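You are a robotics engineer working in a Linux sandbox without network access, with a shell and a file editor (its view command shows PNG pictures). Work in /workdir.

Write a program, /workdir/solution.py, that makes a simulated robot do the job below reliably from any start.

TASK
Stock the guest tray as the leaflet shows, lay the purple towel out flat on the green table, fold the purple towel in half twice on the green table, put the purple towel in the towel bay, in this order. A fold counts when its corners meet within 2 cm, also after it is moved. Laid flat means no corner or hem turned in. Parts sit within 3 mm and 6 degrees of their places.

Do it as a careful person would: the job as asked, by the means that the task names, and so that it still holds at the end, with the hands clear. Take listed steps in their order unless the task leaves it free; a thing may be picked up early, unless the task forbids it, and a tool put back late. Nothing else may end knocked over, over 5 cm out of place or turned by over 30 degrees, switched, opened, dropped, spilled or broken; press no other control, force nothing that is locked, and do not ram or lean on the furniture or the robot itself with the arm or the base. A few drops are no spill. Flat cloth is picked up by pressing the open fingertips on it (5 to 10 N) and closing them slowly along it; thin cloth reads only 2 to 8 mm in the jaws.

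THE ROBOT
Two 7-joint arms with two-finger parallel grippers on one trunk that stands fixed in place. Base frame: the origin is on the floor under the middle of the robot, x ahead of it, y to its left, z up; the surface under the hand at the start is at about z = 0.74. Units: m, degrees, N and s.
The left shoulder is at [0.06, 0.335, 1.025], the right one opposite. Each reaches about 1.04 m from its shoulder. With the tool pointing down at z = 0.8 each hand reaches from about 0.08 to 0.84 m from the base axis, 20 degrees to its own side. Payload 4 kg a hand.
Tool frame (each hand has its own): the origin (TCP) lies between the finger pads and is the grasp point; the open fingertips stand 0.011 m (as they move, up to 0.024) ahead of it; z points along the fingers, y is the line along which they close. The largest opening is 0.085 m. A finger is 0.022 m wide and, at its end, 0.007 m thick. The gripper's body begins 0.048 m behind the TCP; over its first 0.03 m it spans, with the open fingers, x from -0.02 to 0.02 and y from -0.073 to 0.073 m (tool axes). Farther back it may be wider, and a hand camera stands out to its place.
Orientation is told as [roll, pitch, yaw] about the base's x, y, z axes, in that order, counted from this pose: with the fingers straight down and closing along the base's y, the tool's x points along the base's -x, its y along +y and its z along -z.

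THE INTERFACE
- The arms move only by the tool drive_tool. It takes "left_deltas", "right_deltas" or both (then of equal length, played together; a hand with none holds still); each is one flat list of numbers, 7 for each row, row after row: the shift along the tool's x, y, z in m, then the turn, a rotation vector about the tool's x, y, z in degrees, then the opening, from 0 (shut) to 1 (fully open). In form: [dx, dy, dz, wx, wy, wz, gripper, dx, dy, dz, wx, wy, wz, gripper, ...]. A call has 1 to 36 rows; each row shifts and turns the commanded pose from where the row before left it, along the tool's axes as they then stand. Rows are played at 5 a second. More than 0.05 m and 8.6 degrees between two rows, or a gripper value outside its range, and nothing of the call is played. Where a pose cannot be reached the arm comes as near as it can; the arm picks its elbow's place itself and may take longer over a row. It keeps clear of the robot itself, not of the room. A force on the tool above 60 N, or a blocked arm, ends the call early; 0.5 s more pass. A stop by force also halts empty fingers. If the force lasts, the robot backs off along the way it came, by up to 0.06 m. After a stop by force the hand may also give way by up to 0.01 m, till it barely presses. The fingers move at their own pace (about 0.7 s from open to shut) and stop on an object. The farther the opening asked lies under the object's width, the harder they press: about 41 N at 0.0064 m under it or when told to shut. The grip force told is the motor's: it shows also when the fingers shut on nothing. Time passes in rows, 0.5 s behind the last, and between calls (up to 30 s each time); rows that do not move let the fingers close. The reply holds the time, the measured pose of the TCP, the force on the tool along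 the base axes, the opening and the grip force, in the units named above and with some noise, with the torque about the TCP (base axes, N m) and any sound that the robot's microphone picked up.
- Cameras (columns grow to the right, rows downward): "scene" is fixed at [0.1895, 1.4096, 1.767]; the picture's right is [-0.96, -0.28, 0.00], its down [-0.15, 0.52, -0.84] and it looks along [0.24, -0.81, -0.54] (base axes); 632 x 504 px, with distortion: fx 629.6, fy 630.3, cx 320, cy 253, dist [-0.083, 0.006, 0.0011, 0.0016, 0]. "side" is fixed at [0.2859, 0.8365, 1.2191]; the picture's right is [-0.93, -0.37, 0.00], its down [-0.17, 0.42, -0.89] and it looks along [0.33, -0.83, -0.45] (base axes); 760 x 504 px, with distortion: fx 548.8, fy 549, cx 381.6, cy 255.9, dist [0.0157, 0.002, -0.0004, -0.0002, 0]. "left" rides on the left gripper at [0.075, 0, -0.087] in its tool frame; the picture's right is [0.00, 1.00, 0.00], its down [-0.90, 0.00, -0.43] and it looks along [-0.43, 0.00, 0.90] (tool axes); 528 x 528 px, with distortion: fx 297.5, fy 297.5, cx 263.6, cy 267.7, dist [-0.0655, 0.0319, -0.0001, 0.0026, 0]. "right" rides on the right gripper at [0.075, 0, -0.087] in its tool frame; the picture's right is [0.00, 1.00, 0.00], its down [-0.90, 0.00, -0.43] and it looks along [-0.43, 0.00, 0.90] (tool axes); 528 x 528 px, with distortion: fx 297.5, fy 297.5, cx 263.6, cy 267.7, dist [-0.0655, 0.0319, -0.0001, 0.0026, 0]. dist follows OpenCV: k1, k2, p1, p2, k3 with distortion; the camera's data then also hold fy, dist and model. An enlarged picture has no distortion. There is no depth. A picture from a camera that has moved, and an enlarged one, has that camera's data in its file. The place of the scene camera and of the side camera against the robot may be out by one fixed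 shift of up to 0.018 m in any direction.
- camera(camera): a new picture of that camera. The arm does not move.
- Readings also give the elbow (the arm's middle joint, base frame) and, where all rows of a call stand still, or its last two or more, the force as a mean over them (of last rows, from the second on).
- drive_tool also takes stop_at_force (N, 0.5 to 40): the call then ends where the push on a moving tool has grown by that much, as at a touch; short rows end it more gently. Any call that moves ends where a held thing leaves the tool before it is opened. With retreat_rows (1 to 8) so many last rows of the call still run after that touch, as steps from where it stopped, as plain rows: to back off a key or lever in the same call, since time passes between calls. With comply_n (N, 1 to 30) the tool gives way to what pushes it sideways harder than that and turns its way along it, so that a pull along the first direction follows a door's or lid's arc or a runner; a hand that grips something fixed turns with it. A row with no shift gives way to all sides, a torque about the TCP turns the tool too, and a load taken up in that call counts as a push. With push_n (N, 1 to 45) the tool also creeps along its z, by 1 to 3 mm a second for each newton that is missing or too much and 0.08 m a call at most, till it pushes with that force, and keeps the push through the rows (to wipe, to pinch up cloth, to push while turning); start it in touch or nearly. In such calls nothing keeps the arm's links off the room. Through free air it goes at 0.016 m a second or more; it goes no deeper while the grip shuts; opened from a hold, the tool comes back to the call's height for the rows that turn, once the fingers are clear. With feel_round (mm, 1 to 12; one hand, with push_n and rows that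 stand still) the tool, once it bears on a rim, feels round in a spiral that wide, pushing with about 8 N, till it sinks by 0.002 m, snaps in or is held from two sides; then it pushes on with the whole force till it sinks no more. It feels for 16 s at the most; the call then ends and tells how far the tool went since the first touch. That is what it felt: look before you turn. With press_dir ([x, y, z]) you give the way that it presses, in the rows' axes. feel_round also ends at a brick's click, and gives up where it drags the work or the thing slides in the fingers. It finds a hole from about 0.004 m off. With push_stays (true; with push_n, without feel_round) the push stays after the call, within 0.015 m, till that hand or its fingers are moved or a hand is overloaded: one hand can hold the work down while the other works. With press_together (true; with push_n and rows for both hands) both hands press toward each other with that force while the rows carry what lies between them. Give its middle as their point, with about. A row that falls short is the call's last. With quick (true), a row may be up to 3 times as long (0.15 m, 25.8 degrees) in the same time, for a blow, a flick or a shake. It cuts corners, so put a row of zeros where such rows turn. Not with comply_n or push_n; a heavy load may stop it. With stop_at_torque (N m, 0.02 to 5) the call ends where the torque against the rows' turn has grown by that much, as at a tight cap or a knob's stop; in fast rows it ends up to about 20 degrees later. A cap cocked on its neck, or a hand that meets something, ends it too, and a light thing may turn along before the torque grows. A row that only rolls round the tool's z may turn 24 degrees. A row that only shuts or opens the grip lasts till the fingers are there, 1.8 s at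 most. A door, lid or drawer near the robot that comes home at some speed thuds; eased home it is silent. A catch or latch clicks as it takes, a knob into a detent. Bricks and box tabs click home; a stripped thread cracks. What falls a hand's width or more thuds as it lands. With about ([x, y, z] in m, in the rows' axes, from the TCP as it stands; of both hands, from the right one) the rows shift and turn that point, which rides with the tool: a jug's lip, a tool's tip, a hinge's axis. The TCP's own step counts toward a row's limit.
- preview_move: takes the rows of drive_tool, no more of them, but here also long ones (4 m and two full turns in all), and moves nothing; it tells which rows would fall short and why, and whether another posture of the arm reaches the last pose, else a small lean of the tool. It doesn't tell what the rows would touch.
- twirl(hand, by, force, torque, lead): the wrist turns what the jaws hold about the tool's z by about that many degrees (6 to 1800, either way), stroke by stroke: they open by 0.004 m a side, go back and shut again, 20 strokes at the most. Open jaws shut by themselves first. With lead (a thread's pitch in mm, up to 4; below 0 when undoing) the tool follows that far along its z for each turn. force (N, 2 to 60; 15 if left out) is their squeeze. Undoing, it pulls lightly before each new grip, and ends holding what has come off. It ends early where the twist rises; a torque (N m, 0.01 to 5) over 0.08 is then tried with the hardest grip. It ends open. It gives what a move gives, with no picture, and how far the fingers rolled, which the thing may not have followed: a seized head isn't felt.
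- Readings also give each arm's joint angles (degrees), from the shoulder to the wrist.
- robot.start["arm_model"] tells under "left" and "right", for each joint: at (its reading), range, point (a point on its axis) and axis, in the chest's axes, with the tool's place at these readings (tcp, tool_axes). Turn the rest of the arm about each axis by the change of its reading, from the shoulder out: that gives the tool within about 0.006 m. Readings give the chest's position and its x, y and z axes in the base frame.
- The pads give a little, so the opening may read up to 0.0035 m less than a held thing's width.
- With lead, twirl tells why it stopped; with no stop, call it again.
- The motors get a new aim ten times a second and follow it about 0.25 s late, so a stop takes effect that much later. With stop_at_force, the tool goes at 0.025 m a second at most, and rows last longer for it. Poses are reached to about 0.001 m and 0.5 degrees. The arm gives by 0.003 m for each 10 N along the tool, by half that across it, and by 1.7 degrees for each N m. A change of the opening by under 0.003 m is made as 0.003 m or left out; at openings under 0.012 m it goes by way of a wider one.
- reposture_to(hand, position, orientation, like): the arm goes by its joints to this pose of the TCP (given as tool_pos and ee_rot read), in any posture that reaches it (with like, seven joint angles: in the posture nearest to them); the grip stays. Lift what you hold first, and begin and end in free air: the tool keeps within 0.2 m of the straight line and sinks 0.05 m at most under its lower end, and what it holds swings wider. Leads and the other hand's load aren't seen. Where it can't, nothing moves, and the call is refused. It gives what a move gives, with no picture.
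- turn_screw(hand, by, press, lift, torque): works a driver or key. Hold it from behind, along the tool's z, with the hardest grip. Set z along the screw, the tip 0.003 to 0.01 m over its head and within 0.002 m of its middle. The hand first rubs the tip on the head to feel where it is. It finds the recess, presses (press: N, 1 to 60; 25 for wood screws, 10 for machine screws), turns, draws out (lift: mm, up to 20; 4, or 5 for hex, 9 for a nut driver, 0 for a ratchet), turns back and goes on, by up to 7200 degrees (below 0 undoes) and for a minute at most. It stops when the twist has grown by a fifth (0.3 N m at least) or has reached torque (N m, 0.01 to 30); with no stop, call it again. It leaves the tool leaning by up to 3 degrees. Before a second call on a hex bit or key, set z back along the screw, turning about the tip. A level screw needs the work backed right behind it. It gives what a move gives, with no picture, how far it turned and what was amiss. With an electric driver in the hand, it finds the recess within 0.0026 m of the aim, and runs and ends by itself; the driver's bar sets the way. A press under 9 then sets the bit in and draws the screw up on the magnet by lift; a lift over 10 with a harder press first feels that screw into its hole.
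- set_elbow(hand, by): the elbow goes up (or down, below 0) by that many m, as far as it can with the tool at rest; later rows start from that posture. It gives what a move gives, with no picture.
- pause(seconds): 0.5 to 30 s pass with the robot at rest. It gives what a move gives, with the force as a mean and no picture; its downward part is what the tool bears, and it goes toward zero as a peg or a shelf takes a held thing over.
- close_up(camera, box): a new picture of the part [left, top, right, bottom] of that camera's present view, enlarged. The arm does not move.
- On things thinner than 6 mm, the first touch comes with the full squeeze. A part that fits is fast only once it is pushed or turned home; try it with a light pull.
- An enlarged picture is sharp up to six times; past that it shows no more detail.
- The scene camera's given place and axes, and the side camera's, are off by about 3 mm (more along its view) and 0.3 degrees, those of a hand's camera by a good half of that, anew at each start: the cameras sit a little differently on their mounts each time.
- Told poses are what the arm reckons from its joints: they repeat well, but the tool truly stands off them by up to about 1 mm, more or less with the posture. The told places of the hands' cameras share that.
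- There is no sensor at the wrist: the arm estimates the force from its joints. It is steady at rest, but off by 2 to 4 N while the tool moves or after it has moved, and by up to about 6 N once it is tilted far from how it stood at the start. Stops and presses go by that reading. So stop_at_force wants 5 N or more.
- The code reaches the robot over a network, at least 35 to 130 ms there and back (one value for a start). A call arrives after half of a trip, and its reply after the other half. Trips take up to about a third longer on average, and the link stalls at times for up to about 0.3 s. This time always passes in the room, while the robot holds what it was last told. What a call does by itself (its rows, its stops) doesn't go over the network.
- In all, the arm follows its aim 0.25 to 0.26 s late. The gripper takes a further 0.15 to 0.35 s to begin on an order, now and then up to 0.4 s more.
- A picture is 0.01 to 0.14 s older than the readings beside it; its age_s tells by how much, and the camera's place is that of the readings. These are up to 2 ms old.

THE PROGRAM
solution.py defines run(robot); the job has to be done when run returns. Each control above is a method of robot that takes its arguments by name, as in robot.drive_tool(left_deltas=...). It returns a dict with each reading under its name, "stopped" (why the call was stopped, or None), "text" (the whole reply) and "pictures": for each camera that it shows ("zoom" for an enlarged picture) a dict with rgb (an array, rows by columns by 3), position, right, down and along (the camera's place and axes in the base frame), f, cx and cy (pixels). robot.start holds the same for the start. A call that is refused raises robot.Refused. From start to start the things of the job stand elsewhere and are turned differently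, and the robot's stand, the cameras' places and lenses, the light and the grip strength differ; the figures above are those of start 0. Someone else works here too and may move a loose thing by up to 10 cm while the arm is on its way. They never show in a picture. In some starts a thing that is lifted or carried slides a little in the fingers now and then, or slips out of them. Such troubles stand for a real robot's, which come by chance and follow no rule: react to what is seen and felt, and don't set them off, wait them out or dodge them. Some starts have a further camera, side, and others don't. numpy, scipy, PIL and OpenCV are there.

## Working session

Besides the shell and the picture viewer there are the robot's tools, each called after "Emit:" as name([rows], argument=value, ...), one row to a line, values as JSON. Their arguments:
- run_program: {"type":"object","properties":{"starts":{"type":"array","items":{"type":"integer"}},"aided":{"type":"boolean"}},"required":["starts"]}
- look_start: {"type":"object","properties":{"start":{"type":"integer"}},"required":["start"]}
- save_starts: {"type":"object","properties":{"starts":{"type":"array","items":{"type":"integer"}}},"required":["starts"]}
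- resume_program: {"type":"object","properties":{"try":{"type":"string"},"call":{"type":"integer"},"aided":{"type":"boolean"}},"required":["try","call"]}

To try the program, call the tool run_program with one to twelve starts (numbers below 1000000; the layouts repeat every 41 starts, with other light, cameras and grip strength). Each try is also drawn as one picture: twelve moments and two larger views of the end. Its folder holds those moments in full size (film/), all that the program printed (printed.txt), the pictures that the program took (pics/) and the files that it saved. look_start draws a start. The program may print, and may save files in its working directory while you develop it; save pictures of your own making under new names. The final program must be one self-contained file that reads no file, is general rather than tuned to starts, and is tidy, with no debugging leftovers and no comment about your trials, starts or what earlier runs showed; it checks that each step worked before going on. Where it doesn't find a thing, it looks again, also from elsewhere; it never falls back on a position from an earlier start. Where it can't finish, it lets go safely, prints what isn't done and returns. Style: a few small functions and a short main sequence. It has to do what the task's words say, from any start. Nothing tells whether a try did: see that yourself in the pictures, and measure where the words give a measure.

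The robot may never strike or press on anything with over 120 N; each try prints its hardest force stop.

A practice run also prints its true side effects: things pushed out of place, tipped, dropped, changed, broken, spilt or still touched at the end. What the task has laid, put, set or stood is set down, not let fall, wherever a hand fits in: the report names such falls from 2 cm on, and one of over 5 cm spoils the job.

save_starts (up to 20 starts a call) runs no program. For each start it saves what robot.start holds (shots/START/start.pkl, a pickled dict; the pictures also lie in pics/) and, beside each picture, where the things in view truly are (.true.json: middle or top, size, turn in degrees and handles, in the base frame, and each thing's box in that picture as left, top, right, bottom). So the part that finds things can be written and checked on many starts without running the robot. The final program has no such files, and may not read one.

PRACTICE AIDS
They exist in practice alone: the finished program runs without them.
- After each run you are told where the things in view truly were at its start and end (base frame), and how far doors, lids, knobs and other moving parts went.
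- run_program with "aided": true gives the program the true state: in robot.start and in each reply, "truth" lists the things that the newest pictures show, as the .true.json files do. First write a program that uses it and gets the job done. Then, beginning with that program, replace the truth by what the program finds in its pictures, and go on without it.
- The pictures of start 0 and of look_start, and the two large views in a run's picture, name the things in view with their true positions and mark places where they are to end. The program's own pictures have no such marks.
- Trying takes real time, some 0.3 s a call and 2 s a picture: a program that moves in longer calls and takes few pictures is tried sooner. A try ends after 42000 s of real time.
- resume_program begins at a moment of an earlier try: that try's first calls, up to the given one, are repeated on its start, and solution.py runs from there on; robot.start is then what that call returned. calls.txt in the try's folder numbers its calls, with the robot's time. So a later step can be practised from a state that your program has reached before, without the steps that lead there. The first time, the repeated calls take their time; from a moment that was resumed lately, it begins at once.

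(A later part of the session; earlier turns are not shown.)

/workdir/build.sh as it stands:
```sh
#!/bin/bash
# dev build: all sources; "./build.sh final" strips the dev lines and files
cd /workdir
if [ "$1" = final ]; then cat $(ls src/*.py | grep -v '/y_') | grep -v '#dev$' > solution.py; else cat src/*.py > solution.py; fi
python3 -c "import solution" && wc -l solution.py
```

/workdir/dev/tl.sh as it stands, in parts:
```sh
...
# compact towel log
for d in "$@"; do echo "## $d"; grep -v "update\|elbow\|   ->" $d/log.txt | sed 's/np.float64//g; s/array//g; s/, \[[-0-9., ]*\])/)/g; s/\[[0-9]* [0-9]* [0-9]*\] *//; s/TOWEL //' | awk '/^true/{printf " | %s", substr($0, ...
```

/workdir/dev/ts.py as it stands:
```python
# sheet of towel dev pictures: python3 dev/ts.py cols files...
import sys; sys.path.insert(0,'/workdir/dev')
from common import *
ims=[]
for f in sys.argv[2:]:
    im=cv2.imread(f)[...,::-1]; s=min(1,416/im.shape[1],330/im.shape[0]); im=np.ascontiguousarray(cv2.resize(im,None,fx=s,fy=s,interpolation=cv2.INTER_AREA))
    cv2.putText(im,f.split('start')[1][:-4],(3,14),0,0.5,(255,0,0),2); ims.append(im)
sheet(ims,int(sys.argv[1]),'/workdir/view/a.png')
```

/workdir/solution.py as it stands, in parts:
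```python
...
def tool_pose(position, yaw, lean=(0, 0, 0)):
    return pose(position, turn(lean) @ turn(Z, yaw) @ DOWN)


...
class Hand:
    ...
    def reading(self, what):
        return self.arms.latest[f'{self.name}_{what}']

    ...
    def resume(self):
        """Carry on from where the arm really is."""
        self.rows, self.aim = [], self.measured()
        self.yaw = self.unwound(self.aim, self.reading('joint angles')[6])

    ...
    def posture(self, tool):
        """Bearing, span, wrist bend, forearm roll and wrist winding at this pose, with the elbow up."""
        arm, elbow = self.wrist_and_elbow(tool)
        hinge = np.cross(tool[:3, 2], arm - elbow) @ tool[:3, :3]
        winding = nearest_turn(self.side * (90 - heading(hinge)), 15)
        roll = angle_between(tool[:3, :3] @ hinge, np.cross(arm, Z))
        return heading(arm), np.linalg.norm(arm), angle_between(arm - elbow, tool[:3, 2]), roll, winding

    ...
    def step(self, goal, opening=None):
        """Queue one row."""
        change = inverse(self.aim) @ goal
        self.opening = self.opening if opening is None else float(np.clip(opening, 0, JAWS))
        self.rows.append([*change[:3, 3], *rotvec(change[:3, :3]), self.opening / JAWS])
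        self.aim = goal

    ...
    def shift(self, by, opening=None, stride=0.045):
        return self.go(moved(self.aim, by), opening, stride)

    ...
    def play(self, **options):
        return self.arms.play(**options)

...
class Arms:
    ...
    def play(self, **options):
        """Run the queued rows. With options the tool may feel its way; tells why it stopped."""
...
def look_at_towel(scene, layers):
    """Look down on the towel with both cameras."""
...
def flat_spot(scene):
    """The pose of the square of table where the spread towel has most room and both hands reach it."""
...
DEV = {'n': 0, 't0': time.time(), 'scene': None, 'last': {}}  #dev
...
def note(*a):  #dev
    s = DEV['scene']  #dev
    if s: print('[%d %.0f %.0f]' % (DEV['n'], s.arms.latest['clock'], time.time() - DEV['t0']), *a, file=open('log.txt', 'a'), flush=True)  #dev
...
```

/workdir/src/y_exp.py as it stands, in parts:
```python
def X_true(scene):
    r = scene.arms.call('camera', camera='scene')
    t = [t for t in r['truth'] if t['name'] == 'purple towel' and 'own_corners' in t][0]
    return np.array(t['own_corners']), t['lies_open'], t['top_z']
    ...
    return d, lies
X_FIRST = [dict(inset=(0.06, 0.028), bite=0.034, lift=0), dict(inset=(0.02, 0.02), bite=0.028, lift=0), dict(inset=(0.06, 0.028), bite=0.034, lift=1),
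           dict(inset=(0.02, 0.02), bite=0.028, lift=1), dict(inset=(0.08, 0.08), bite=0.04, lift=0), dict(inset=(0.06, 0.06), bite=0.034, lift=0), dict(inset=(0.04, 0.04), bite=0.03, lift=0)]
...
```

Emit:
run_program(starts=[4,5,8,13,20,10,0], aided=true)

```text
start 4: the program ran to its end; ended at 25 s after 18 calls; force stops 0; side effects: guest towel is still touched; picture: runs/019_start4/film.png
truly, at the start (base frame, m): guest tray middle [0.621, -0.445, 0.753], turned -69.0 degrees; green rinsing cup middle [0.562, 0.339, 0.784], turned -90.0 degrees; green cup lid middle [0.472, 0.338, 0.761], turned -90.0 degrees; shampoo bottle middle [0.642, 0.224, 0.79], turned -90.0 degrees; body wash bottle middle [0.572, 0.224, 0.79], turned -90.0 degrees; white soap dish middle [0.364, 0.195, 0.754], turned -160.0 degrees; yellow soap bar middle [0.492, 0.238, 0.759], turned -90.0 degrees; toothbrush box middle [0.647, 0.359, 0.827], turned -90.0 degrees; toothbrush box middle [0.647, 0.299, 0.827], turned -90.0 degrees; purple towel middle [0.604, -0.063, 0.754], its own corners [[0.746, 0.042, 0.743], [0.507, 0.121, 0.744], [0.474, -0.17, 0.743], [0.664, -0.246, 0.758]], 63% lying open; green table top [0.72, -0.05, 0.74], turned -90.0 degrees; towel bay top [0.556, -0.47, 0.745], turned -69.0 degrees; grey parts board middle [0.527, 0.283, 0.753], turned -90.0 degrees
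truly, at the end (base frame, m): guest tray middle [0.621, -0.445, 0.753], turned -69.0 degrees; green rinsing cup middle [0.562, 0.339, 0.784], turned -90.0 degrees; green cup lid middle [0.472, 0.338, 0.761], turned -90.0 degrees; shampoo bottle middle [0.642, 0.224, 0.79], turned -90.0 degrees; body wash bottle middle [0.572, 0.224, 0.79], turned -90.0 degrees; white soap dish middle [0.364, 0.195, 0.754], turned -160.0 degrees; yellow soap bar middle [0.492, 0.238, 0.759], turned -90.0 degrees; toothbrush box middle [0.647, 0.359, 0.827], turned -90.0 degrees; toothbrush box middle [0.647, 0.299, 0.827], turned -90.0 degrees; purple towel middle [0.604, -0.064, 0.754], its own corners [[0.746, 0.042, 0.743], [0.518, 0.118, 0.749], [0.508, -0.166, 0.751], [0.664, -0.246, 0.758]], 61% lying open; green table top [0.72, -0.05, 0.74], turned -90.0 degrees; towel bay top [0.556, -0.47, 0.745], turned -69.0 degrees; grey parts board middle [0.527, 0.283, 0.753], turned -90.0 degrees; leaflet middle [0.856, -0.02, 0.873], turned -86.0 degrees; white parts board middle [0.525, 0.19, 0.355], turned -90.0 degrees
Not done: the fingers missed the towel

start 5: the program ran to its end; ended at 29 s after 18 calls; force stops 0; side effects: guest towel is still touched; picture: runs/019_start5/film.png
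truly, at the start (base frame, m): guest tray middle [0.642, -0.515, 0.753], turned 14.0 degrees; green rinsing cup middle [0.568, 0.348, 0.784], turned -94.0 degrees; green cup lid middle [0.478, 0.355, 0.761], turned -94.0 degrees; shampoo bottle middle [0.639, 0.227, 0.79], turned -94.0 degrees; body wash bottle middle [0.569, 0.233, 0.79], turned -94.0 degrees; white soap dish middle [0.376, 0.197, 0.755], turned 112.0 degrees; yellow soap bar middle [0.491, 0.253, 0.759], turned -94.0 degrees; toothbrush box middle [0.654, 0.362, 0.827], turned -94.0 degrees; toothbrush box middle [0.65, 0.302, 0.827], turned -94.0 degrees; purple towel middle [0.581, -0.08, 0.754], its own corners [[0.712, 0.039, 0.743], [0.466, 0.093, 0.744], [0.463, -0.199, 0.743], [0.659, -0.255, 0.758]], 63% lying open; green table top [0.72, -0.05, 0.74], turned -90.0 degrees; towel bay top [0.659, -0.583, 0.745], turned 14.0 degrees; grey parts board middle [0.529, 0.296, 0.753], turned -94.0 degrees
truly, at the end (base frame, m): guest tray middle [0.642, -0.515, 0.753], turned 14.0 degrees; green rinsing cup middle [0.568, 0.348, 0.784], turned -94.0 degrees; green cup lid middle [0.478, 0.355, 0.761], turned -94.0 degrees; shampoo bottle middle [0.639, 0.227, 0.79], turned -94.0 degrees; body wash bottle middle [0.569, 0.233, 0.79], turned -94.0 degrees; white soap dish middle [0.376, 0.197, 0.755], turned 112.0 degrees; yellow soap bar middle [0.491, 0.253, 0.759], turned -94.0 degrees; toothbrush box middle [0.654, 0.362, 0.827], turned -94.0 degrees; toothbrush box middle [0.65, 0.302, 0.827], turned -94.0 degrees; purple towel middle [0.581, -0.08, 0.754], its own corners [[0.712, 0.039, 0.743], [0.49, 0.088, 0.742], [0.482, -0.192, 0.742], [0.659, -0.256, 0.758]], 62% lying open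; green table top [0.72, -0.05, 0.74], turned -90.0 degrees; towel bay top [0.659, -0.583, 0.745], turned 14.0 degrees; dried plum tin middle [0.413, -0.24, 0.561], turned -90.0 degrees; grey parts board middle [0.529, 0.296, 0.753], turned -94.0 degrees; white parts board middle [0.525, -0.24, 0.538], turned -90.0 degrees; brown carton front bottom flap middle [0.436, 0.155, 0.537], turned to 0.0 degrees (shut 90.0, open 0.0)
truly, parts that move: brown carton front bottom flap turns from 90 (shut) to 0 (open) degrees: 0 at the start, 0 to 0 on the way, 0 at the end
Not done: the fingers missed the towel

start 8: the program ran to its end; ended at 27 s after 18 calls; force stops 0; side effects: guest towel is still touched; picture: runs/019_start8/film.png
truly, at the start (base frame, m): guest tray middle [0.616, -0.453, 0.753], turned -64.0 degrees; green rinsing cup middle [0.541, 0.354, 0.784], turned -84.0 degrees; green cup lid middle [0.364, 0.344, 0.761], turned -94.0 degrees; shampoo bottle middle [0.634, 0.249, 0.79], turned -84.0 degrees; body wash bottle middle [0.564, 0.241, 0.79], turned -84.0 degrees; white soap dish middle [0.398, 0.264, 0.756], turned -7.0 degrees; yellow soap bar middle [0.483, 0.247, 0.759], turned -84.0 degrees; toothbrush box middle [0.624, 0.384, 0.827], turned -84.0 degrees; toothbrush box middle [0.63, 0.324, 0.827], turned -84.0 degrees; purple towel middle [0.608, -0.024, 0.754], its own corners [[0.738, 0.095, 0.743], [0.493, 0.149, 0.744], [0.49, -0.143, 0.743], [0.687, -0.199, 0.758]], 63% lying open; green table top [0.72, -0.05, 0.74], turned -90.0 degrees; towel bay top [0.553, -0.484, 0.745], turned -64.0 degrees; grey parts board middle [0.513, 0.296, 0.753], turned -84.0 degrees; leaflet middle [0.855, 0.059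, 0.873], turned -105.0 degrees
truly, at the end (base frame, m): guest tray middle [0.616, -0.453, 0.753], turned -64.0 degrees; green rinsing cup middle [0.541, 0.354, 0.784], turned -84.0 degrees; green cup lid middle [0.364, 0.344, 0.761], turned -94.0 degrees; shampoo bottle middle [0.634, 0.249, 0.79], turned -84.0 degrees; body wash bottle middle [0.564, 0.241, 0.79], turned -84.0 degrees; white soap dish middle [0.398, 0.264, 0.756], turned -7.0 degrees; yellow soap bar middle [0.483, 0.247, 0.759], turned -84.0 degrees; toothbrush box middle [0.624, 0.384, 0.827], turned -84.0 degrees; toothbrush box middle [0.63, 0.324, 0.827], turned -84.0 degrees; purple towel middle [0.608, -0.024, 0.754], its own corners [[0.738, 0.095, 0.743], [0.504, 0.146, 0.748], [0.511, -0.134, 0.742], [0.686, -0.199, 0.758]], 60% lying open; green table top [0.72, -0.05, 0.74], turned -90.0 degrees; towel bay top [0.553, -0.484, 0.745], turned -64.0 degrees; grey parts board middle [0.513, 0.296, 0.753], turned -84.0 degrees; white parts board middle [0.525, -0.24, 0.538], turned -90.0 degrees; leaflet middle [0.855, 0.059, 0.873], turned -105.0 degrees; short pillar middle [0.4, 0.124, 0.395], turned -90.0 degrees
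Not done: the fingers missed the towel

start 13: the program ran to its end; ended at 28 s after 18 calls; force stops 0; side effects: guest towel is still touched; picture: runs/019_start13/film.png
truly, at the start (base frame, m): guest tray middle [0.686, -0.429, 0.753], turned 78.0 degrees; green rinsing cup middle [0.351, 0.398, 0.782], turned 171.0 degrees; green cup lid middle [0.462, 0.383, 0.761], turned -93.0 degrees; shampoo bottle middle [0.688, 0.241, 0.783], turned 0.0 degrees; body wash bottle middle [0.556, 0.263, 0.79], turned -93.0 degrees; white soap dish middle [0.371, 0.283, 0.756], turned -18.0 degrees; yellow soap bar middle [0.477, 0.282, 0.759], turned -93.0 degrees; toothbrush box middle [0.638, 0.394, 0.827], turned -93.0 degrees; toothbrush box middle [0.635, 0.334, 0.827], turned -93.0 degrees; purple towel middle [0.582, -0.002, 0.754], its own corners [[0.696, 0.133, 0.743], [0.446, 0.155, 0.744], [0.48, -0.135, 0.743], [0.682, -0.166, 0.758]], 62% lying open; green table top [0.72, 0.0, 0.74], turned -90.0 degrees; towel bay top [0.755, -0.443, 0.745], turned 78.0 degrees; grey parts board middle [0.514, 0.325, 0.753], turned -93.0 degrees; leaflet middle [0.867, 0.029, 0.873], turned -77.0 degrees
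truly, at the end (base frame, m): guest tray middle [0.686, -0.429, 0.753], turned 78.0 degrees; green rinsing cup middle [0.351, 0.398, 0.782], turned 171.0 degrees; green cup lid middle [0.462, 0.383, 0.761], turned -93.0 degrees; shampoo bottle middle [0.688, 0.241, 0.783], turned 0.0 degrees; body wash bottle middle [0.556, 0.263, 0.79], turned -93.0 degrees; white soap dish middle [0.371, 0.283, 0.756], turned -18.0 degrees; yellow soap bar middle [0.477, 0.282, 0.759], turned -93.0 degrees; toothbrush box middle [0.638, 0.394, 0.827], turned -93.0 degrees; toothbrush box middle [0.635, 0.334, 0.827], turned -93.0 degrees; purple towel middle [0.582, -0.002, 0.754], its own corners [[0.696, 0.133, 0.743], [0.469, 0.151, 0.742], [0.501, -0.125, 0.742], [0.682, -0.166, 0.758]], 61% lying open; green table top [0.72, 0.0, 0.74], turned -90.0 degrees; towel bay top [0.755, -0.443, 0.745], turned 78.0 degrees; grey parts board middle [0.514, 0.325, 0.753], turned -93.0 degrees; dried plum tin middle [0.413, -0.19, 0.561], turned -90.0 degrees; brown carton back bottom flap middle [0.436, 0.055, 0.546], turned to 0.0 degrees (shut 90.0, open 0.0); white parts board middle [0.525, -0.19, 0.538], turned -90.0 degrees
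truly, parts that move: brown carton back bottom flap turns from 90 (shut) to 0 (open) degrees: 0 at the start, 0 to 0 on the way, 0 at the end; brown carton front bottom flap turns from 90 (shut) to 0 (open) degrees: 0 at the start, 0 to 0 on the way, 0 at the end
Not done: the fingers missed the towel

start 20: the program ran to its end; ended at 22 s after 16 calls; force stops 0; side effects: none; picture: runs/019_start20/film.png
truly, at the start (base frame, m): guest tray middle [0.583, -0.528, 0.753], turned -41.0 degrees; green rinsing cup middle [0.57, 0.322, 0.784], turned -94.0 degrees; green cup lid middle [0.48, 0.329, 0.761], turned -94.0 degrees; shampoo bottle middle [0.641, 0.201, 0.79], turned -94.0 degrees; body wash bottle middle [0.407, 0.26, 0.79], turned 80.0 degrees; white soap dish middle [0.367, 0.346, 0.754], turned 115.0 degrees; yellow soap bar middle [0.369, 0.209, 0.758], turned 6.0 degrees; toothbrush box middle [0.656, 0.336, 0.827], turned -94.0 degrees; toothbrush box middle [0.652, 0.276, 0.827], turned -94.0 degrees; purple towel middle [0.548, -0.073, 0.754], its own corners [[0.697, 0.021, 0.743], [0.465, 0.117, 0.744], [0.411, -0.17, 0.743], [0.594, -0.26, 0.758]], 63% lying open; green table top [0.72, -0.1, 0.74], turned -90.0 degrees; towel bay top [0.537, -0.58, 0.745], turned -41.0 degrees; grey parts board middle [0.531, 0.27, 0.753], turned -94.0 degrees
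truly, at the end (base frame, m): guest tray middle [0.583, -0.528, 0.753], turned -41.0 degrees; green rinsing cup middle [0.57, 0.322, 0.784], turned -94.0 degrees; green cup lid middle [0.48, 0.329, 0.761], turned -94.0 degrees; shampoo bottle middle [0.641, 0.201, 0.79], turned -94.0 degrees; body wash bottle middle [0.407, 0.26, 0.79], turned 80.0 degrees; white soap dish middle [0.367, 0.346, 0.754], turned 115.0 degrees; yellow soap bar middle [0.369, 0.209, 0.758], turned 6.0 degrees; toothbrush box middle [0.656, 0.336, 0.827], turned -94.0 degrees; toothbrush box middle [0.652, 0.276, 0.827], turned -94.0 degrees; purple towel middle [0.548, -0.073, 0.754], its own corners [[0.697, 0.021, 0.743], [0.465, 0.117, 0.744], [0.411, -0.17, 0.743], [0.594, -0.26, 0.758]], 63% lying open; green table top [0.72, -0.1, 0.74], turned -90.0 degrees; towel bay top [0.537, -0.58, 0.745], turned -41.0 degrees; grey parts board middle [0.531, 0.27, 0.753], turned -94.0 degrees; leaflet middle [0.865, -0.008, 0.873], turned -106.0 degrees
Not done: the left hand fell short

start 10: the program ran to its end; ended at 42 s after 26 calls; force stops 0; side effects: none; picture: runs/019_start10/film.png
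truly, at the start (base frame, m): guest tray middle [0.731, -0.587, 0.753], turned 29.0 degrees; green rinsing cup middle [0.409, 0.241, 0.784], turned 68.0 degrees; green cup lid middle [0.501, 0.226, 0.761], turned -89.0 degrees; shampoo bottle middle [0.674, 0.116, 0.79], turned -89.0 degrees; body wash bottle middle [0.604, 0.114, 0.79], turned -89.0 degrees; white soap dish middle [0.42, 0.127, 0.756], turned -46.0 degrees; yellow soap bar middle [0.524, 0.127, 0.759], turned -89.0 degrees; toothbrush box middle [0.675, 0.251, 0.827], turned -89.0 degrees; toothbrush box middle [0.677, 0.191, 0.827], turned -89.0 degrees; purple towel middle [0.646, -0.116, 0.754], its own corners [[0.778, 0.001, 0.743], [0.534, 0.058, 0.744], [0.526, -0.233, 0.743], [0.722, -0.293, 0.758]], 63% lying open; green table top [0.77, -0.15, 0.74], turned -90.0 degrees; towel bay top [0.765, -0.649, 0.745], turned 29.0 degrees; grey parts board middle [0.557, 0.173, 0.753], turned -89.0 degrees
truly, at the end (base frame, m): guest tray middle [0.731, -0.587, 0.753], turned 29.0 degrees; green rinsing cup middle [0.409, 0.241, 0.784], turned 68.0 degrees; green cup lid middle [0.501, 0.226, 0.761], turned -89.0 degrees; shampoo bottle middle [0.674, 0.116, 0.79], turned -89.0 degrees; body wash bottle middle [0.604, 0.114, 0.79], turned -89.0 degrees; white soap dish middle [0.42, 0.127, 0.756], turned -46.0 degrees; yellow soap bar middle [0.524, 0.127, 0.759], turned -89.0 degrees; toothbrush box middle [0.675, 0.251, 0.827], turned -89.0 degrees; toothbrush box middle [0.677, 0.191, 0.827], turned -89.0 degrees; purple towel middle [0.579, -0.137, 0.743], its own corners [[0.7, 0.045, 0.743], [0.389, -0.015, 0.743], [0.45, -0.307, 0.743], [0.764, -0.261, 0.743]], 98% lying open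; green table top [0.77, -0.15, 0.74], turned -90.0 degrees; towel bay top [0.765, -0.649, 0.745], turned 29.0 degrees; leaflet middle [0.935, -0.095, 0.873], turned -76.0 degrees; grey parts board middle [0.557, 0.173, 0.753], turned -89.0 degrees
Not done: the left hand fell short

start 0: the program ran to its end; ended at 28 s after 18 calls; force stops 0; side effects: guest towel is still touched; picture: runs/019_start0/film.png
truly, at the start (base frame, m): guest tray middle [0.596, -0.404, 0.753], turned 20.0 degrees; green rinsing cup middle [0.565, 0.404, 0.784], turned -92.0 degrees; green cup lid middle [0.408, 0.394, 0.761], turned 3.0 degrees; shampoo bottle middle [0.641, 0.286, 0.79], turned -92.0 degrees; body wash bottle middle [0.571, 0.289, 0.79], turned -92.0 degrees; white soap dish middle [0.366, 0.254, 0.755], turned 50.0 degrees; yellow soap bar middle [0.492, 0.306, 0.759], turned -92.0 degrees; toothbrush box middle [0.651, 0.421, 0.827], turned -92.0 degrees; toothbrush box middle [0.649, 0.361, 0.827], turned -92.0 degrees; purple towel middle [0.604, 0.005, 0.754], its own corners [[0.731, 0.129, 0.743], [0.484, 0.175, 0.744], [0.489, -0.117, 0.743], [0.687, -0.168, 0.758]], 62% lying open; green table top [0.72, 0.0, 0.74], turned -90.0 degrees; towel bay top [0.619, -0.47, 0.745], turned 20.0 degrees; grey parts board middle [0.529, 0.35, 0.753], turned -92.0 degrees; leaflet middle [0.874, 0.087, 0.873], turned -105.0 degrees
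truly, at the end (base frame, m): guest tray middle [0.596, -0.404, 0.753], turned 20.0 degrees; green rinsing cup middle [0.565, 0.404, 0.784], turned -92.0 degrees; green cup lid middle [0.408, 0.394, 0.761], turned 3.0 degrees; shampoo bottle middle [0.641, 0.286, 0.79], turned -92.0 degrees; body wash bottle middle [0.571, 0.289, 0.79], turned -92.0 degrees; white soap dish middle [0.366, 0.254, 0.755], turned 50.0 degrees; yellow soap bar middle [0.492, 0.306, 0.759], turned -92.0 degrees; toothbrush box middle [0.651, 0.421, 0.827], turned -92.0 degrees; toothbrush box middle [0.649, 0.361, 0.827], turned -92.0 degrees; purple towel middle [0.605, 0.005, 0.754], its own corners [[0.731, 0.129, 0.743], [0.494, 0.166, 0.743], [0.499, -0.101, 0.744], [0.687, -0.167, 0.758]], 60% lying open; green table top [0.72, 0.0, 0.74], turned -90.0 degrees; towel bay top [0.619, -0.47, 0.745], turned 20.0 degrees; grey parts board middle [0.529, 0.35, 0.753], turned -92.0 degrees; leaflet middle [0.874, 0.087, 0.873], turned -105.0 degrees
Not done: the fingers missed the towel
```

```bash
cd /workdir; for s in 4 5 8 13 0 20 10; do echo "# $s"; grep "pinched\|stopped\|XLAY\|XFOLD" runs/019_start$s/log.txt | sed 's/np.float64//g; s/array//g' | cut -c1-420; done; tail -4 runs/019_start20/calls.txt | cut -c1-300; python3 dev/ts.py 3 runs/019_start10/t*first*.jpg
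```

```text
# 4
[18 25 133] TOWEL pinched [('left', 0.0028, [-3.7, 0.5, 6.2], ([0.5298, 0.0573, 0.7671]), (0.0299), [35.1, 49.5, 8.9, 85.7, -9.6, 45.3, 73.8]), ('right', 0.0021, [-4.8, 2.1, 7.2], ([ 0.507 , -0.1453,  0.7672]), (0.0302), [20.8, 44.1, -2.2, 98.9, 2.3, 36.6, 59.2])]
# 5
[18 29 162] TOWEL pinched [('left', 0.0036, [0.3, -0.9, 7.7], ([0.4903, 0.0717, 0.7708]), (0.0246), [38.1, 45.5, 11.6, 95.1, -12.7, 40.6, 70.4]), ('right', 0.0, [-2.4, -0.9, 8.0], ([ 0.4864, -0.1792,  0.767 ]), (0.0232), [17.4, 41.8, -3.0, 104.7, 4.0, 33.8, 66.8])]
# 8
[18 27 147] TOWEL pinched [('left', 0.0032, [-3.0, -0.7, 7.1], ([0.522 , 0.0871, 0.7671]), (0.0296), [32.5, 47.6, 8.6, 90.4, -10.0, 42.7, 71.4]), ('right', 0.0, [-3.1, 0.3, 7.9], ([ 0.5209, -0.1146,  0.7677]), (0.0307), [22.9, 46.4, -3.4, 93.2, 4.0, 40.3, 61.4])]
# 13
[18 28 123] TOWEL pinched [('left', 0.0037, [-1.7, 0.0, 6.8], ([0.4721, 0.1358, 0.7704]), (0.0238), [31.0, 41.5, 8.7, 104.7, -10.0, 34.4, 67.1]), ('right', 0.0019, [-2.4, 0.5, 6.7], ([ 0.5005, -0.1113,  0.7672]), (0.0232), [23.5, 45.0, -4.7, 96.7, 6.1, 38.4, 65.3])]
# 0
[18 28 158] TOWEL pinched [('left', 0.0028, [-2.6, -0.4, 8.1], ([0.5105, 0.1344, 0.7704]), (0.0257), [28.8, 44.6, 8.8, 96.9, -9.9, 39.5, 74.2]), ('right', 0.0, [-3.7, -0.9, 7.5], ([ 0.515 , -0.0752,  0.7667]), (0.0268), [26.6, 47.6, -4.2, 90.4, 4.7, 42.0, 57.9])]
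# 20
[16 22 104] stopped: the left hand fell short []
# 10
[18 29 147] TOWEL pinched [('left', 0.0036, [-5.6, 24.0, 8.4], ([0.5636, 0.0053, 0.7675]), (0.0312), [36.4, 54.8, 8.7, 72.9, -10.7, 52.0, 66.8]), ('right', 0.004, [-0.9, -21.7, 8.2], ([ 0.559 , -0.1821,  0.7663]), (0.0317), [13.9, 47.2, -2.6, 91.3, 0.8, 40.8, 71.4])]
[25 37 236] XLAY first5 [36, 40] [32, 25] err [[3, -3, 3], [3, -8, 3], [13, 11, 3], [13, 1, 3]] 0.98 0.75
[26 42 248] stopped: the left hand fell short []
13 19.6 s camera
14 19.7 s camera
15 20.2 s camera
16 22.4 s drive_tool
```

```bash
cd /workdir && python3 - <<'E'
s=open('/workdir/src/y_exp.py').read()
i=s.index('X_FIRST = ')
s=s[:i]+'''X_FIRST = [dict(inset=(0.06, 0.016), bite=b, lift=0) for b in (0.042, 0.042, 0.046, 0.046, 0.038, 0.042, 0.05)]
X_LAYS = [dict(bite=0.042, h=0.02, keep=1, width=0.06, exit='up'), dict(bite=0.042, h=0.008, keep=1, width=0.06, exit='up'),
          dict(bite=0.042, h=0.03, keep=0, width=0.04, exit='up'), dict(bite=0.038, h=0.014, keep=0, width=0.04, exit='up'), dict(bite=0.048, h=0.025, keep=1, width=0.06, exit='up')]
X_FOLDS = [dict(bite=0.036, h=0.016, keep=1, width=0.055, exit='up'), dict(bite=0.042, h=0.016, keep=1, width=0.06, exit='up'), dict(bite=0.042, h=0.011, keep=1, width=0.06, exit='up'),
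           dict(bite=0.036, h=0.02, keep=0, width=0.03, exit='arc'), dict(bite=0.042, h=0.02, keep=0, width=0.03, exit='arc'),
           dict(bite=0.042, h=0.028, keep=1, width=0.06, exit='up'), dict(bite=0.042, h=0.016, keep=0, width=0.024, exit='axis', lean=-30)]
def X_try(scene, f, *a):
    try: return f(scene, *a)
    except Trouble as t:
        note('XTROUBLE', a[-1], t, [h.reading('width') for h in scene.arms.hands], [l for l in scene.arms.latest['text'].split('\\n') if 'row' in l][:2])
        for h in scene.arms.hands: h.resume(); h.step(h.aim, 0.04); h.shift(0.06 * Z + 0.02 * h.side * Y)
        scene.arms.play()
        return X_true(scene)[:2]
def experiment(scene, k):
    DEV['film'] = False
    look_at_towel(scene, 1); spot = flat_spot(scene); c, lies, _ = X_true(scene)
    c, lies = X_try(scene, X_lay, c, spot, {**X_LAYS[0], **X_FIRST[k], 'pic': 1}, 'first%d' % k)
    for i in range(4):
        if lies > 0.95:
            c, lies = X_try(scene, X_fold, c, {**X_FOLDS[(k + 2 * i) % 7], 'pic': i < 2}, 'F%d' % ((k + 2 * i) % 7))
        c, lies = X_try(scene, X_lay, c, spot, {**X_LAYS[(k + i) % 5], 'inset': (0.02, 0.02), 'lift': 1, 'pic': i < 1}, 'L%d' % ((k + i) % 5))
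'''
open('/workdir/src/y_exp.py','w').write(s)
E
sed -n 1,40p src/d_vision.py | head -5; grep -n "def hand_blocks" -A16 src/*.py; tail -3 runs/019_start10/calls.txt; ./build.sh; python3 - <<'E'
exec(open('/workdir/solution.py').read())
class H(Hand):
    def __init__(s,side): s.side=side; s.shoulder=np.array([0.06,0.335*side,1.025])
for side,p in ((1,(0.68,0.025,0.83)),(-1,(0.74,-0.25,0.83))):
    print(np.round(H(side).posture(tool_pose(p,12+90*side)),3))
E
```

```text
# ---------------------------------------------------------------- pictures

CAMERA_MOUNT = np.array([0.075, 0, -0.087])
FAINT_EDGE = 0.005
src/c_shapes.py:88:def hand_blocks(width):
src/c_shapes.py-89-    """Boxes (low corner, high corner) in the tool frame that hold the gripper at this opening."""
src/c_shapes.py-90-    inner, tip = width * 500, tip_ahead(width) * 1000
src/c_shapes.py-91-    finger = [((-8, inner, tip - 8), (8, inner + 7, tip)),
src/c_shapes.py-92-              ((-11, inner, tip - 38), (11, inner + 7, tip - 3)),
src/c_shapes.py-93-              ((-8, inner, tip - 38), (8, inner + 13, tip - 8)),
src/c_shapes.py-94-              ((-18, max(inner - 1, 0), tip - 60), (18, inner + 31, tip - 38)),
src/c_shapes.py-95-              ((-20, 0, -100), (20, 64 + inner / 4.5, -48))]
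src/c_shapes.py-96-    mirrored = [((a[0], -b[1], a[2]), (b[0], -a[1], b[2])) for a, b in finger]
src/c_shapes.py-97-    behind = [((-55, -38, -125), (38, 38, -80)), ((38, -24, -122), (102, 24, -82)),
src/c_shapes.py-98-              ((-47, -47, -300), (47, 47, -125)), ((47, -45, -170), (82, 45, -138))]
src/c_shapes.py-99-    return np.array(finger + mirrored + behind) / 1000
src/c_shapes.py-100-
24 37.4 s close_up
25 37.5 s camera
26 41.7 s drive_tool
1684 solution.py
[-26.565   0.703  79.516   0.     51.435]
[ 7.125  0.695 77.322  0.    94.875]
```

Emit:
run_program(starts=[4,5,8,13,20,10,0], aided=true)

```text
start 4: the program ran to its end; ended at 130 s after 67 calls; force stops 0; side effects: none; picture: runs/020_start4/film.png
truly, at the start (base frame, m): guest tray middle [0.621, -0.445, 0.753], turned -69.0 degrees; green rinsing cup middle [0.562, 0.339, 0.784], turned -90.0 degrees; green cup lid middle [0.472, 0.338, 0.761], turned -90.0 degrees; shampoo bottle middle [0.642, 0.224, 0.79], turned -90.0 degrees; body wash bottle middle [0.572, 0.224, 0.79], turned -90.0 degrees; white soap dish middle [0.364, 0.195, 0.754], turned -160.0 degrees; yellow soap bar middle [0.492, 0.238, 0.759], turned -90.0 degrees; toothbrush box middle [0.647, 0.359, 0.827], turned -90.0 degrees; toothbrush box middle [0.647, 0.299, 0.827], turned -90.0 degrees; purple towel middle [0.604, -0.063, 0.754], its own corners [[0.746, 0.042, 0.743], [0.507, 0.121, 0.744], [0.474, -0.17, 0.743], [0.664, -0.246, 0.758]], 63% lying open; green table top [0.72, -0.05, 0.74], turned -90.0 degrees; towel bay top [0.556, -0.47, 0.745], turned -69.0 degrees; grey parts board middle [0.527, 0.283, 0.753], turned -90.0 degrees
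truly, at the end (base frame, m): guest tray middle [0.621, -0.445, 0.753], turned -69.0 degrees; green rinsing cup middle [0.562, 0.339, 0.784], turned -90.0 degrees; green cup lid middle [0.472, 0.338, 0.761], turned -90.0 degrees; shampoo bottle middle [0.642, 0.224, 0.79], turned -90.0 degrees; body wash bottle middle [0.572, 0.224, 0.79], turned -90.0 degrees; white soap dish middle [0.364, 0.195, 0.754], turned -160.0 degrees; yellow soap bar middle [0.492, 0.238, 0.759], turned -90.0 degrees; toothbrush box middle [0.647, 0.359, 0.827], turned -90.0 degrees; toothbrush box middle [0.647, 0.299, 0.827], turned -90.0 degrees; purple towel middle [0.436, -0.069, 0.748], its own corners [[0.603, 0.056, 0.743], [0.37, 0.109, 0.743], [0.361, -0.205, 0.763], [0.517, -0.252, 0.743]], 66% lying open; green table top [0.72, -0.05, 0.74], turned -90.0 degrees; towel bay top [0.556, -0.47, 0.745], turned -69.0 degrees; grey parts board middle [0.527, 0.283, 0.753], turned -90.0 degrees

start 5: the program ran to its end; ended at 123 s after 65 calls; force stops 0; side effects: none; picture: runs/020_start5/film.png
truly, at the start (base frame, m): guest tray middle [0.642, -0.515, 0.753], turned 14.0 degrees; green rinsing cup middle [0.568, 0.348, 0.784], turned -94.0 degrees; green cup lid middle [0.478, 0.355, 0.761], turned -94.0 degrees; shampoo bottle middle [0.639, 0.227, 0.79], turned -94.0 degrees; body wash bottle middle [0.569, 0.233, 0.79], turned -94.0 degrees; white soap dish middle [0.376, 0.197, 0.755], turned 112.0 degrees; yellow soap bar middle [0.491, 0.253, 0.759], turned -94.0 degrees; toothbrush box middle [0.654, 0.362, 0.827], turned -94.0 degrees; toothbrush box middle [0.65, 0.302, 0.827], turned -94.0 degrees; purple towel middle [0.581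, -0.08, 0.754], its own corners [[0.712, 0.039, 0.743], [0.466, 0.093, 0.744], [0.463, -0.199, 0.743], [0.659, -0.255, 0.758]], 63% lying open; green table top [0.72, -0.05, 0.74], turned -90.0 degrees; towel bay top [0.659, -0.583, 0.745], turned 14.0 degrees; grey parts board middle [0.529, 0.296, 0.753], turned -94.0 degrees
truly, at the end (base frame, m): guest tray middle [0.642, -0.515, 0.753], turned 14.0 degrees; green rinsing cup middle [0.568, 0.348, 0.784], turned -94.0 degrees; green cup lid middle [0.478, 0.355, 0.761], turned -94.0 degrees; shampoo bottle middle [0.639, 0.227, 0.79], turned -94.0 degrees; body wash bottle middle [0.569, 0.233, 0.79], turned -94.0 degrees; white soap dish middle [0.376, 0.197, 0.755], turned 112.0 degrees; yellow soap bar middle [0.491, 0.253, 0.759], turned -94.0 degrees; toothbrush box middle [0.654, 0.362, 0.827], turned -94.0 degrees; toothbrush box middle [0.65, 0.302, 0.827], turned -94.0 degrees; purple towel middle [0.47, -0.068, 0.746], its own corners [[0.616, 0.076, 0.743], [0.485, 0.099, 0.751], [0.47, -0.21, 0.755], [0.564, -0.24, 0.743]], 67% lying open; green table top [0.72, -0.05, 0.74], turned -90.0 degrees; towel bay top [0.659, -0.583, 0.745], turned 14.0 degrees; grey parts board middle [0.529, 0.296, 0.753], turned -94.0 degrees; dried plum tin middle [0.413, -0.24, 0.561], turned -90.0 degrees; white parts board middle [0.525, -0.24, 0.538], turned -90.0 degrees; brown carton front bottom flap middle [0.436, 0.155, 0.537], turned to 0.0 degrees (shut 90.0, open 0.0)
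truly, parts that move: brown carton front bottom flap turns from 90 (shut) to 0 (open) degrees: 0 at the start, 0 to 0 on the way, 0 at the end

start 8: the program ran to its end; ended at 121 s after 62 calls; force stops 0; side effects: none; picture: runs/020_start8/film.png
truly, at the start (base frame, m): guest tray middle [0.616, -0.453, 0.753], turned -64.0 degrees; green rinsing cup middle [0.541, 0.354, 0.784], turned -84.0 degrees; green cup lid middle [0.364, 0.344, 0.761], turned -94.0 degrees; shampoo bottle middle [0.634, 0.249, 0.79], turned -84.0 degrees; body wash bottle middle [0.564, 0.241, 0.79], turned -84.0 degrees; white soap dish middle [0.398, 0.264, 0.756], turned -7.0 degrees; yellow soap bar middle [0.483, 0.247, 0.759], turned -84.0 degrees; toothbrush box middle [0.624, 0.384, 0.827], turned -84.0 degrees; toothbrush box middle [0.63, 0.324, 0.827], turned -84.0 degrees; purple towel middle [0.608, -0.024, 0.754], its own corners [[0.738, 0.095, 0.743], [0.493, 0.149, 0.744], [0.49, -0.143, 0.743], [0.687, -0.199, 0.758]], 63% lying open; green table top [0.72, -0.05, 0.74], turned -90.0 degrees; towel bay top [0.553, -0.484, 0.745], turned -64.0 degrees; grey parts board middle [0.513, 0.296, 0.753], turned -84.0 degrees; leaflet middle [0.855, 0.059, 0.873], turned -105.0 degrees
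truly, at the end (base frame, m): guest tray middle [0.616, -0.453, 0.753], turned -64.0 degrees; green rinsing cup middle [0.541, 0.354, 0.784], turned -84.0 degrees; green cup lid middle [0.364, 0.344, 0.761], turned -94.0 degrees; shampoo bottle middle [0.634, 0.249, 0.79], turned -84.0 degrees; body wash bottle middle [0.564, 0.241, 0.79], turned -84.0 degrees; white soap dish middle [0.398, 0.264, 0.756], turned -7.0 degrees; yellow soap bar middle [0.483, 0.247, 0.759], turned -84.0 degrees; toothbrush box middle [0.624, 0.384, 0.827], turned -84.0 degrees; toothbrush box middle [0.63, 0.324, 0.827], turned -84.0 degrees; purple towel middle [0.453, -0.04, 0.747], its own corners [[0.567, 0.141, 0.743], [0.353, 0.112, 0.743], [0.32, -0.184, 0.768], [0.619, -0.176, 0.743]], 81% lying open; green table top [0.72, -0.05, 0.74], turned -90.0 degrees; towel bay top [0.553, -0.484, 0.745], turned -64.0 degrees; grey parts board middle [0.513, 0.296, 0.753], turned -84.0 degrees; white parts board middle [0.525, -0.24, 0.538], turned -90.0 degrees

start 13: the program ran to its end; ended at 123 s after 60 calls; force stops 0; side effects: guest towel is still touched; picture: runs/020_start13/film.png
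truly, at the start (base frame, m): guest tray middle [0.686, -0.429, 0.753], turned 78.0 degrees; green rinsing cup middle [0.351, 0.398, 0.782], turned 171.0 degrees; green cup lid middle [0.462, 0.383, 0.761], turned -93.0 degrees; shampoo bottle middle [0.688, 0.241, 0.783], turned 0.0 degrees; body wash bottle middle [0.556, 0.263, 0.79], turned -93.0 degrees; white soap dish middle [0.371, 0.283, 0.756], turned -18.0 degrees; yellow soap bar middle [0.477, 0.282, 0.759], turned -93.0 degrees; toothbrush box middle [0.638, 0.394, 0.827], turned -93.0 degrees; toothbrush box middle [0.635, 0.334, 0.827], turned -93.0 degrees; purple towel middle [0.582, -0.002, 0.754], its own corners [[0.696, 0.133, 0.743], [0.446, 0.155, 0.744], [0.48, -0.135, 0.743], [0.682, -0.166, 0.758]], 62% lying open; green table top [0.72, 0.0, 0.74], turned -90.0 degrees; towel bay top [0.755, -0.443, 0.745], turned 78.0 degrees; grey parts board middle [0.514, 0.325, 0.753], turned -93.0 degrees; leaflet middle [0.867, 0.029, 0.873], turned -77.0 degrees
truly, at the end (base frame, m): guest tray middle [0.686, -0.429, 0.753], turned 78.0 degrees; green rinsing cup middle [0.351, 0.398, 0.782], turned 171.0 degrees; green cup lid middle [0.462, 0.383, 0.761], turned -93.0 degrees; shampoo bottle middle [0.688, 0.241, 0.783], turned 0.0 degrees; body wash bottle middle [0.556, 0.263, 0.79], turned -93.0 degrees; white soap dish middle [0.371, 0.283, 0.756], turned -18.0 degrees; yellow soap bar middle [0.477, 0.282, 0.759], turned -93.0 degrees; toothbrush box middle [0.638, 0.394, 0.827], turned -93.0 degrees; toothbrush box middle [0.635, 0.334, 0.827], turned -93.0 degrees; purple towel middle [0.406, 0.01, 0.756], its own corners [[0.466, 0.061, 0.743], [0.526, 0.021, 0.747], [0.385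, -0.172, 0.75], [0.474, -0.053, 0.746]], 34% lying open; green table top [0.72, 0.0, 0.74], turned -90.0 degrees; towel bay top [0.755, -0.443, 0.745], turned 78.0 degrees; dried plum tin middle [0.413, -0.19, 0.561], turned -90.0 degrees; brown carton back bottom flap middle [0.436, 0.055, 0.546], turned to 0.0 degrees (shut 90.0, open 0.0); white parts board middle [0.525, -0.19, 0.538], turned -90.0 degrees; brown carton front bottom flap middle [0.436, 0.205, 0.537], turned to 0.0 degrees (shut 90.0, open 0.0)
truly, parts that move: brown carton back bottom flap turns from 90 (shut) to 0 (open) degrees: 0 at the start, 0 to 0 on the way, 0 at the end; brown carton front bottom flap turns from 90 (shut) to 0 (open) degrees: 0 at the start, 0 to 0 on the way, 0 at the end
Not done: the left hand fell short

start 20: the program ran to its end; ended at 113 s after 57 calls; force stops 0; side effects: none; picture: runs/020_start20/film.png
truly, at the start (base frame, m): guest tray middle [0.583, -0.528, 0.753], turned -41.0 degrees; green rinsing cup middle [0.57, 0.322, 0.784], turned -94.0 degrees; green cup lid middle [0.48, 0.329, 0.761], turned -94.0 degrees; shampoo bottle middle [0.641, 0.201, 0.79], turned -94.0 degrees; body wash bottle middle [0.407, 0.26, 0.79], turned 80.0 degrees; white soap dish middle [0.367, 0.346, 0.754], turned 115.0 degrees; yellow soap bar middle [0.369, 0.209, 0.758], turned 6.0 degrees; toothbrush box middle [0.656, 0.336, 0.827], turned -94.0 degrees; toothbrush box middle [0.652, 0.276, 0.827], turned -94.0 degrees; purple towel middle [0.548, -0.073, 0.754], its own corners [[0.697, 0.021, 0.743], [0.465, 0.117, 0.744], [0.411, -0.17, 0.743], [0.594, -0.26, 0.758]], 63% lying open; green table top [0.72, -0.1, 0.74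], turned -90.0 degrees; towel bay top [0.537, -0.58, 0.745], turned -41.0 degrees; grey parts board middle [0.531, 0.27, 0.753], turned -94.0 degrees
truly, at the end (base frame, m): guest tray middle [0.583, -0.528, 0.753], turned -41.0 degrees; green rinsing cup middle [0.57, 0.322, 0.784], turned -94.0 degrees; green cup lid middle [0.48, 0.329, 0.761], turned -94.0 degrees; shampoo bottle middle [0.641, 0.201, 0.79], turned -94.0 degrees; body wash bottle middle [0.407, 0.26, 0.79], turned 80.0 degrees; white soap dish middle [0.367, 0.346, 0.754], turned 115.0 degrees; yellow soap bar middle [0.369, 0.209, 0.758], turned 6.0 degrees; toothbrush box middle [0.656, 0.336, 0.827], turned -94.0 degrees; toothbrush box middle [0.652, 0.276, 0.827], turned -94.0 degrees; purple towel middle [0.437, -0.065, 0.749], its own corners [[0.517, 0.122, 0.743], [0.355, 0.078, 0.743], [0.376, -0.226, 0.744], [0.601, -0.185, 0.744]], 67% lying open; green table top [0.72, -0.1, 0.74], turned -90.0 degrees; towel bay top [0.537, -0.58, 0.745], turned -41.0 degrees; grey parts board middle [0.531, 0.27, 0.753], turned -94.0 degrees

start 10: the program ran to its end; ended at 141 s after 67 calls; force stops 0; side effects: none; picture: runs/020_start10/film.png
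truly, at the start (base frame, m): guest tray middle [0.731, -0.587, 0.753], turned 29.0 degrees; green rinsing cup middle [0.409, 0.241, 0.784], turned 68.0 degrees; green cup lid middle [0.501, 0.226, 0.761], turned -89.0 degrees; shampoo bottle middle [0.674, 0.116, 0.79], turned -89.0 degrees; body wash bottle middle [0.604, 0.114, 0.79], turned -89.0 degrees; white soap dish middle [0.42, 0.127, 0.756], turned -46.0 degrees; yellow soap bar middle [0.524, 0.127, 0.759], turned -89.0 degrees; toothbrush box middle [0.675, 0.251, 0.827], turned -89.0 degrees; toothbrush box middle [0.677, 0.191, 0.827], turned -89.0 degrees; purple towel middle [0.646, -0.116, 0.754], its own corners [[0.778, 0.001, 0.743], [0.534, 0.058, 0.744], [0.526, -0.233, 0.743], [0.722, -0.293, 0.758]], 63% lying open; green table top [0.77, -0.15, 0.74], turned -90.0 degrees; towel bay top [0.765, -0.649, 0.745], turned 29.0 degrees; grey parts board middle [0.557, 0.173, 0.753], turned -89.0 degrees
truly, at the end (base frame, m): guest tray middle [0.731, -0.587, 0.753], turned 29.0 degrees; green rinsing cup middle [0.409, 0.241, 0.784], turned 68.0 degrees; green cup lid middle [0.501, 0.226, 0.761], turned -89.0 degrees; shampoo bottle middle [0.674, 0.116, 0.79], turned -89.0 degrees; body wash bottle middle [0.604, 0.114, 0.79], turned -89.0 degrees; white soap dish middle [0.42, 0.127, 0.756], turned -46.0 degrees; yellow soap bar middle [0.524, 0.127, 0.759], turned -89.0 degrees; toothbrush box middle [0.675, 0.251, 0.827], turned -89.0 degrees; toothbrush box middle [0.677, 0.191, 0.827], turned -89.0 degrees; purple towel middle [0.52, -0.155, 0.747], its own corners [[0.647, 0.019, 0.743], [0.408, -0.004, 0.743], [0.46, -0.31, 0.743], [0.662, -0.301, 0.743]], 72% lying open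; green table top [0.77, -0.15, 0.74], turned -90.0 degrees; towel bay top [0.765, -0.649, 0.745], turned 29.0 degrees; grey parts board middle [0.557, 0.173, 0.753], turned -89.0 degrees

start 0: the program ran to its end; ended at 129 s after 67 calls; force stops 0; side effects: none; picture: runs/020_start0/film.png
truly, at the start (base frame, m): guest tray middle [0.596, -0.404, 0.753], turned 20.0 degrees; green rinsing cup middle [0.565, 0.404, 0.784], turned -92.0 degrees; green cup lid middle [0.408, 0.394, 0.761], turned 3.0 degrees; shampoo bottle middle [0.641, 0.286, 0.79], turned -92.0 degrees; body wash bottle middle [0.571, 0.289, 0.79], turned -92.0 degrees; white soap dish middle [0.366, 0.254, 0.755], turned 50.0 degrees; yellow soap bar middle [0.492, 0.306, 0.759], turned -92.0 degrees; toothbrush box middle [0.651, 0.421, 0.827], turned -92.0 degrees; toothbrush box middle [0.649, 0.361, 0.827], turned -92.0 degrees; purple towel middle [0.604, 0.005, 0.754], its own corners [[0.731, 0.129, 0.743], [0.484, 0.175, 0.744], [0.489, -0.117, 0.743], [0.687, -0.168, 0.758]], 62% lying open; green table top [0.72, 0.0, 0.74], turned -90.0 degrees; towel bay top [0.619, -0.47, 0.745], turned 20.0 degrees; grey parts board middle [0.529, 0.35, 0.753], turned -92.0 degrees; leaflet middle [0.874, 0.087, 0.873], turned -105.0 degrees
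truly, at the end (base frame, m): guest tray middle [0.596, -0.404, 0.753], turned 20.0 degrees; green rinsing cup middle [0.565, 0.404, 0.784], turned -92.0 degrees; green cup lid middle [0.408, 0.394, 0.761], turned 3.0 degrees; shampoo bottle middle [0.641, 0.286, 0.79], turned -92.0 degrees; body wash bottle middle [0.571, 0.289, 0.79], turned -92.0 degrees; white soap dish middle [0.365, 0.256, 0.755], turned 40.0 degrees; yellow soap bar middle [0.492, 0.306, 0.759], turned -92.0 degrees; toothbrush box middle [0.651, 0.421, 0.827], turned -92.0 degrees; toothbrush box middle [0.649, 0.361, 0.827], turned -92.0 degrees; purple towel middle [0.392, 0.0, 0.753], its own corners [[0.504, 0.089, 0.743], [0.375, 0.174, 0.757], [0.388, -0.137, 0.763], [0.377, -0.113, 0.743]], 38% lying open; green table top [0.72, 0.0, 0.74], turned -90.0 degrees; towel bay top [0.619, -0.47, 0.745], turned 20.0 degrees; grey parts board middle [0.529, 0.35, 0.753], turned -92.0 degrees
```

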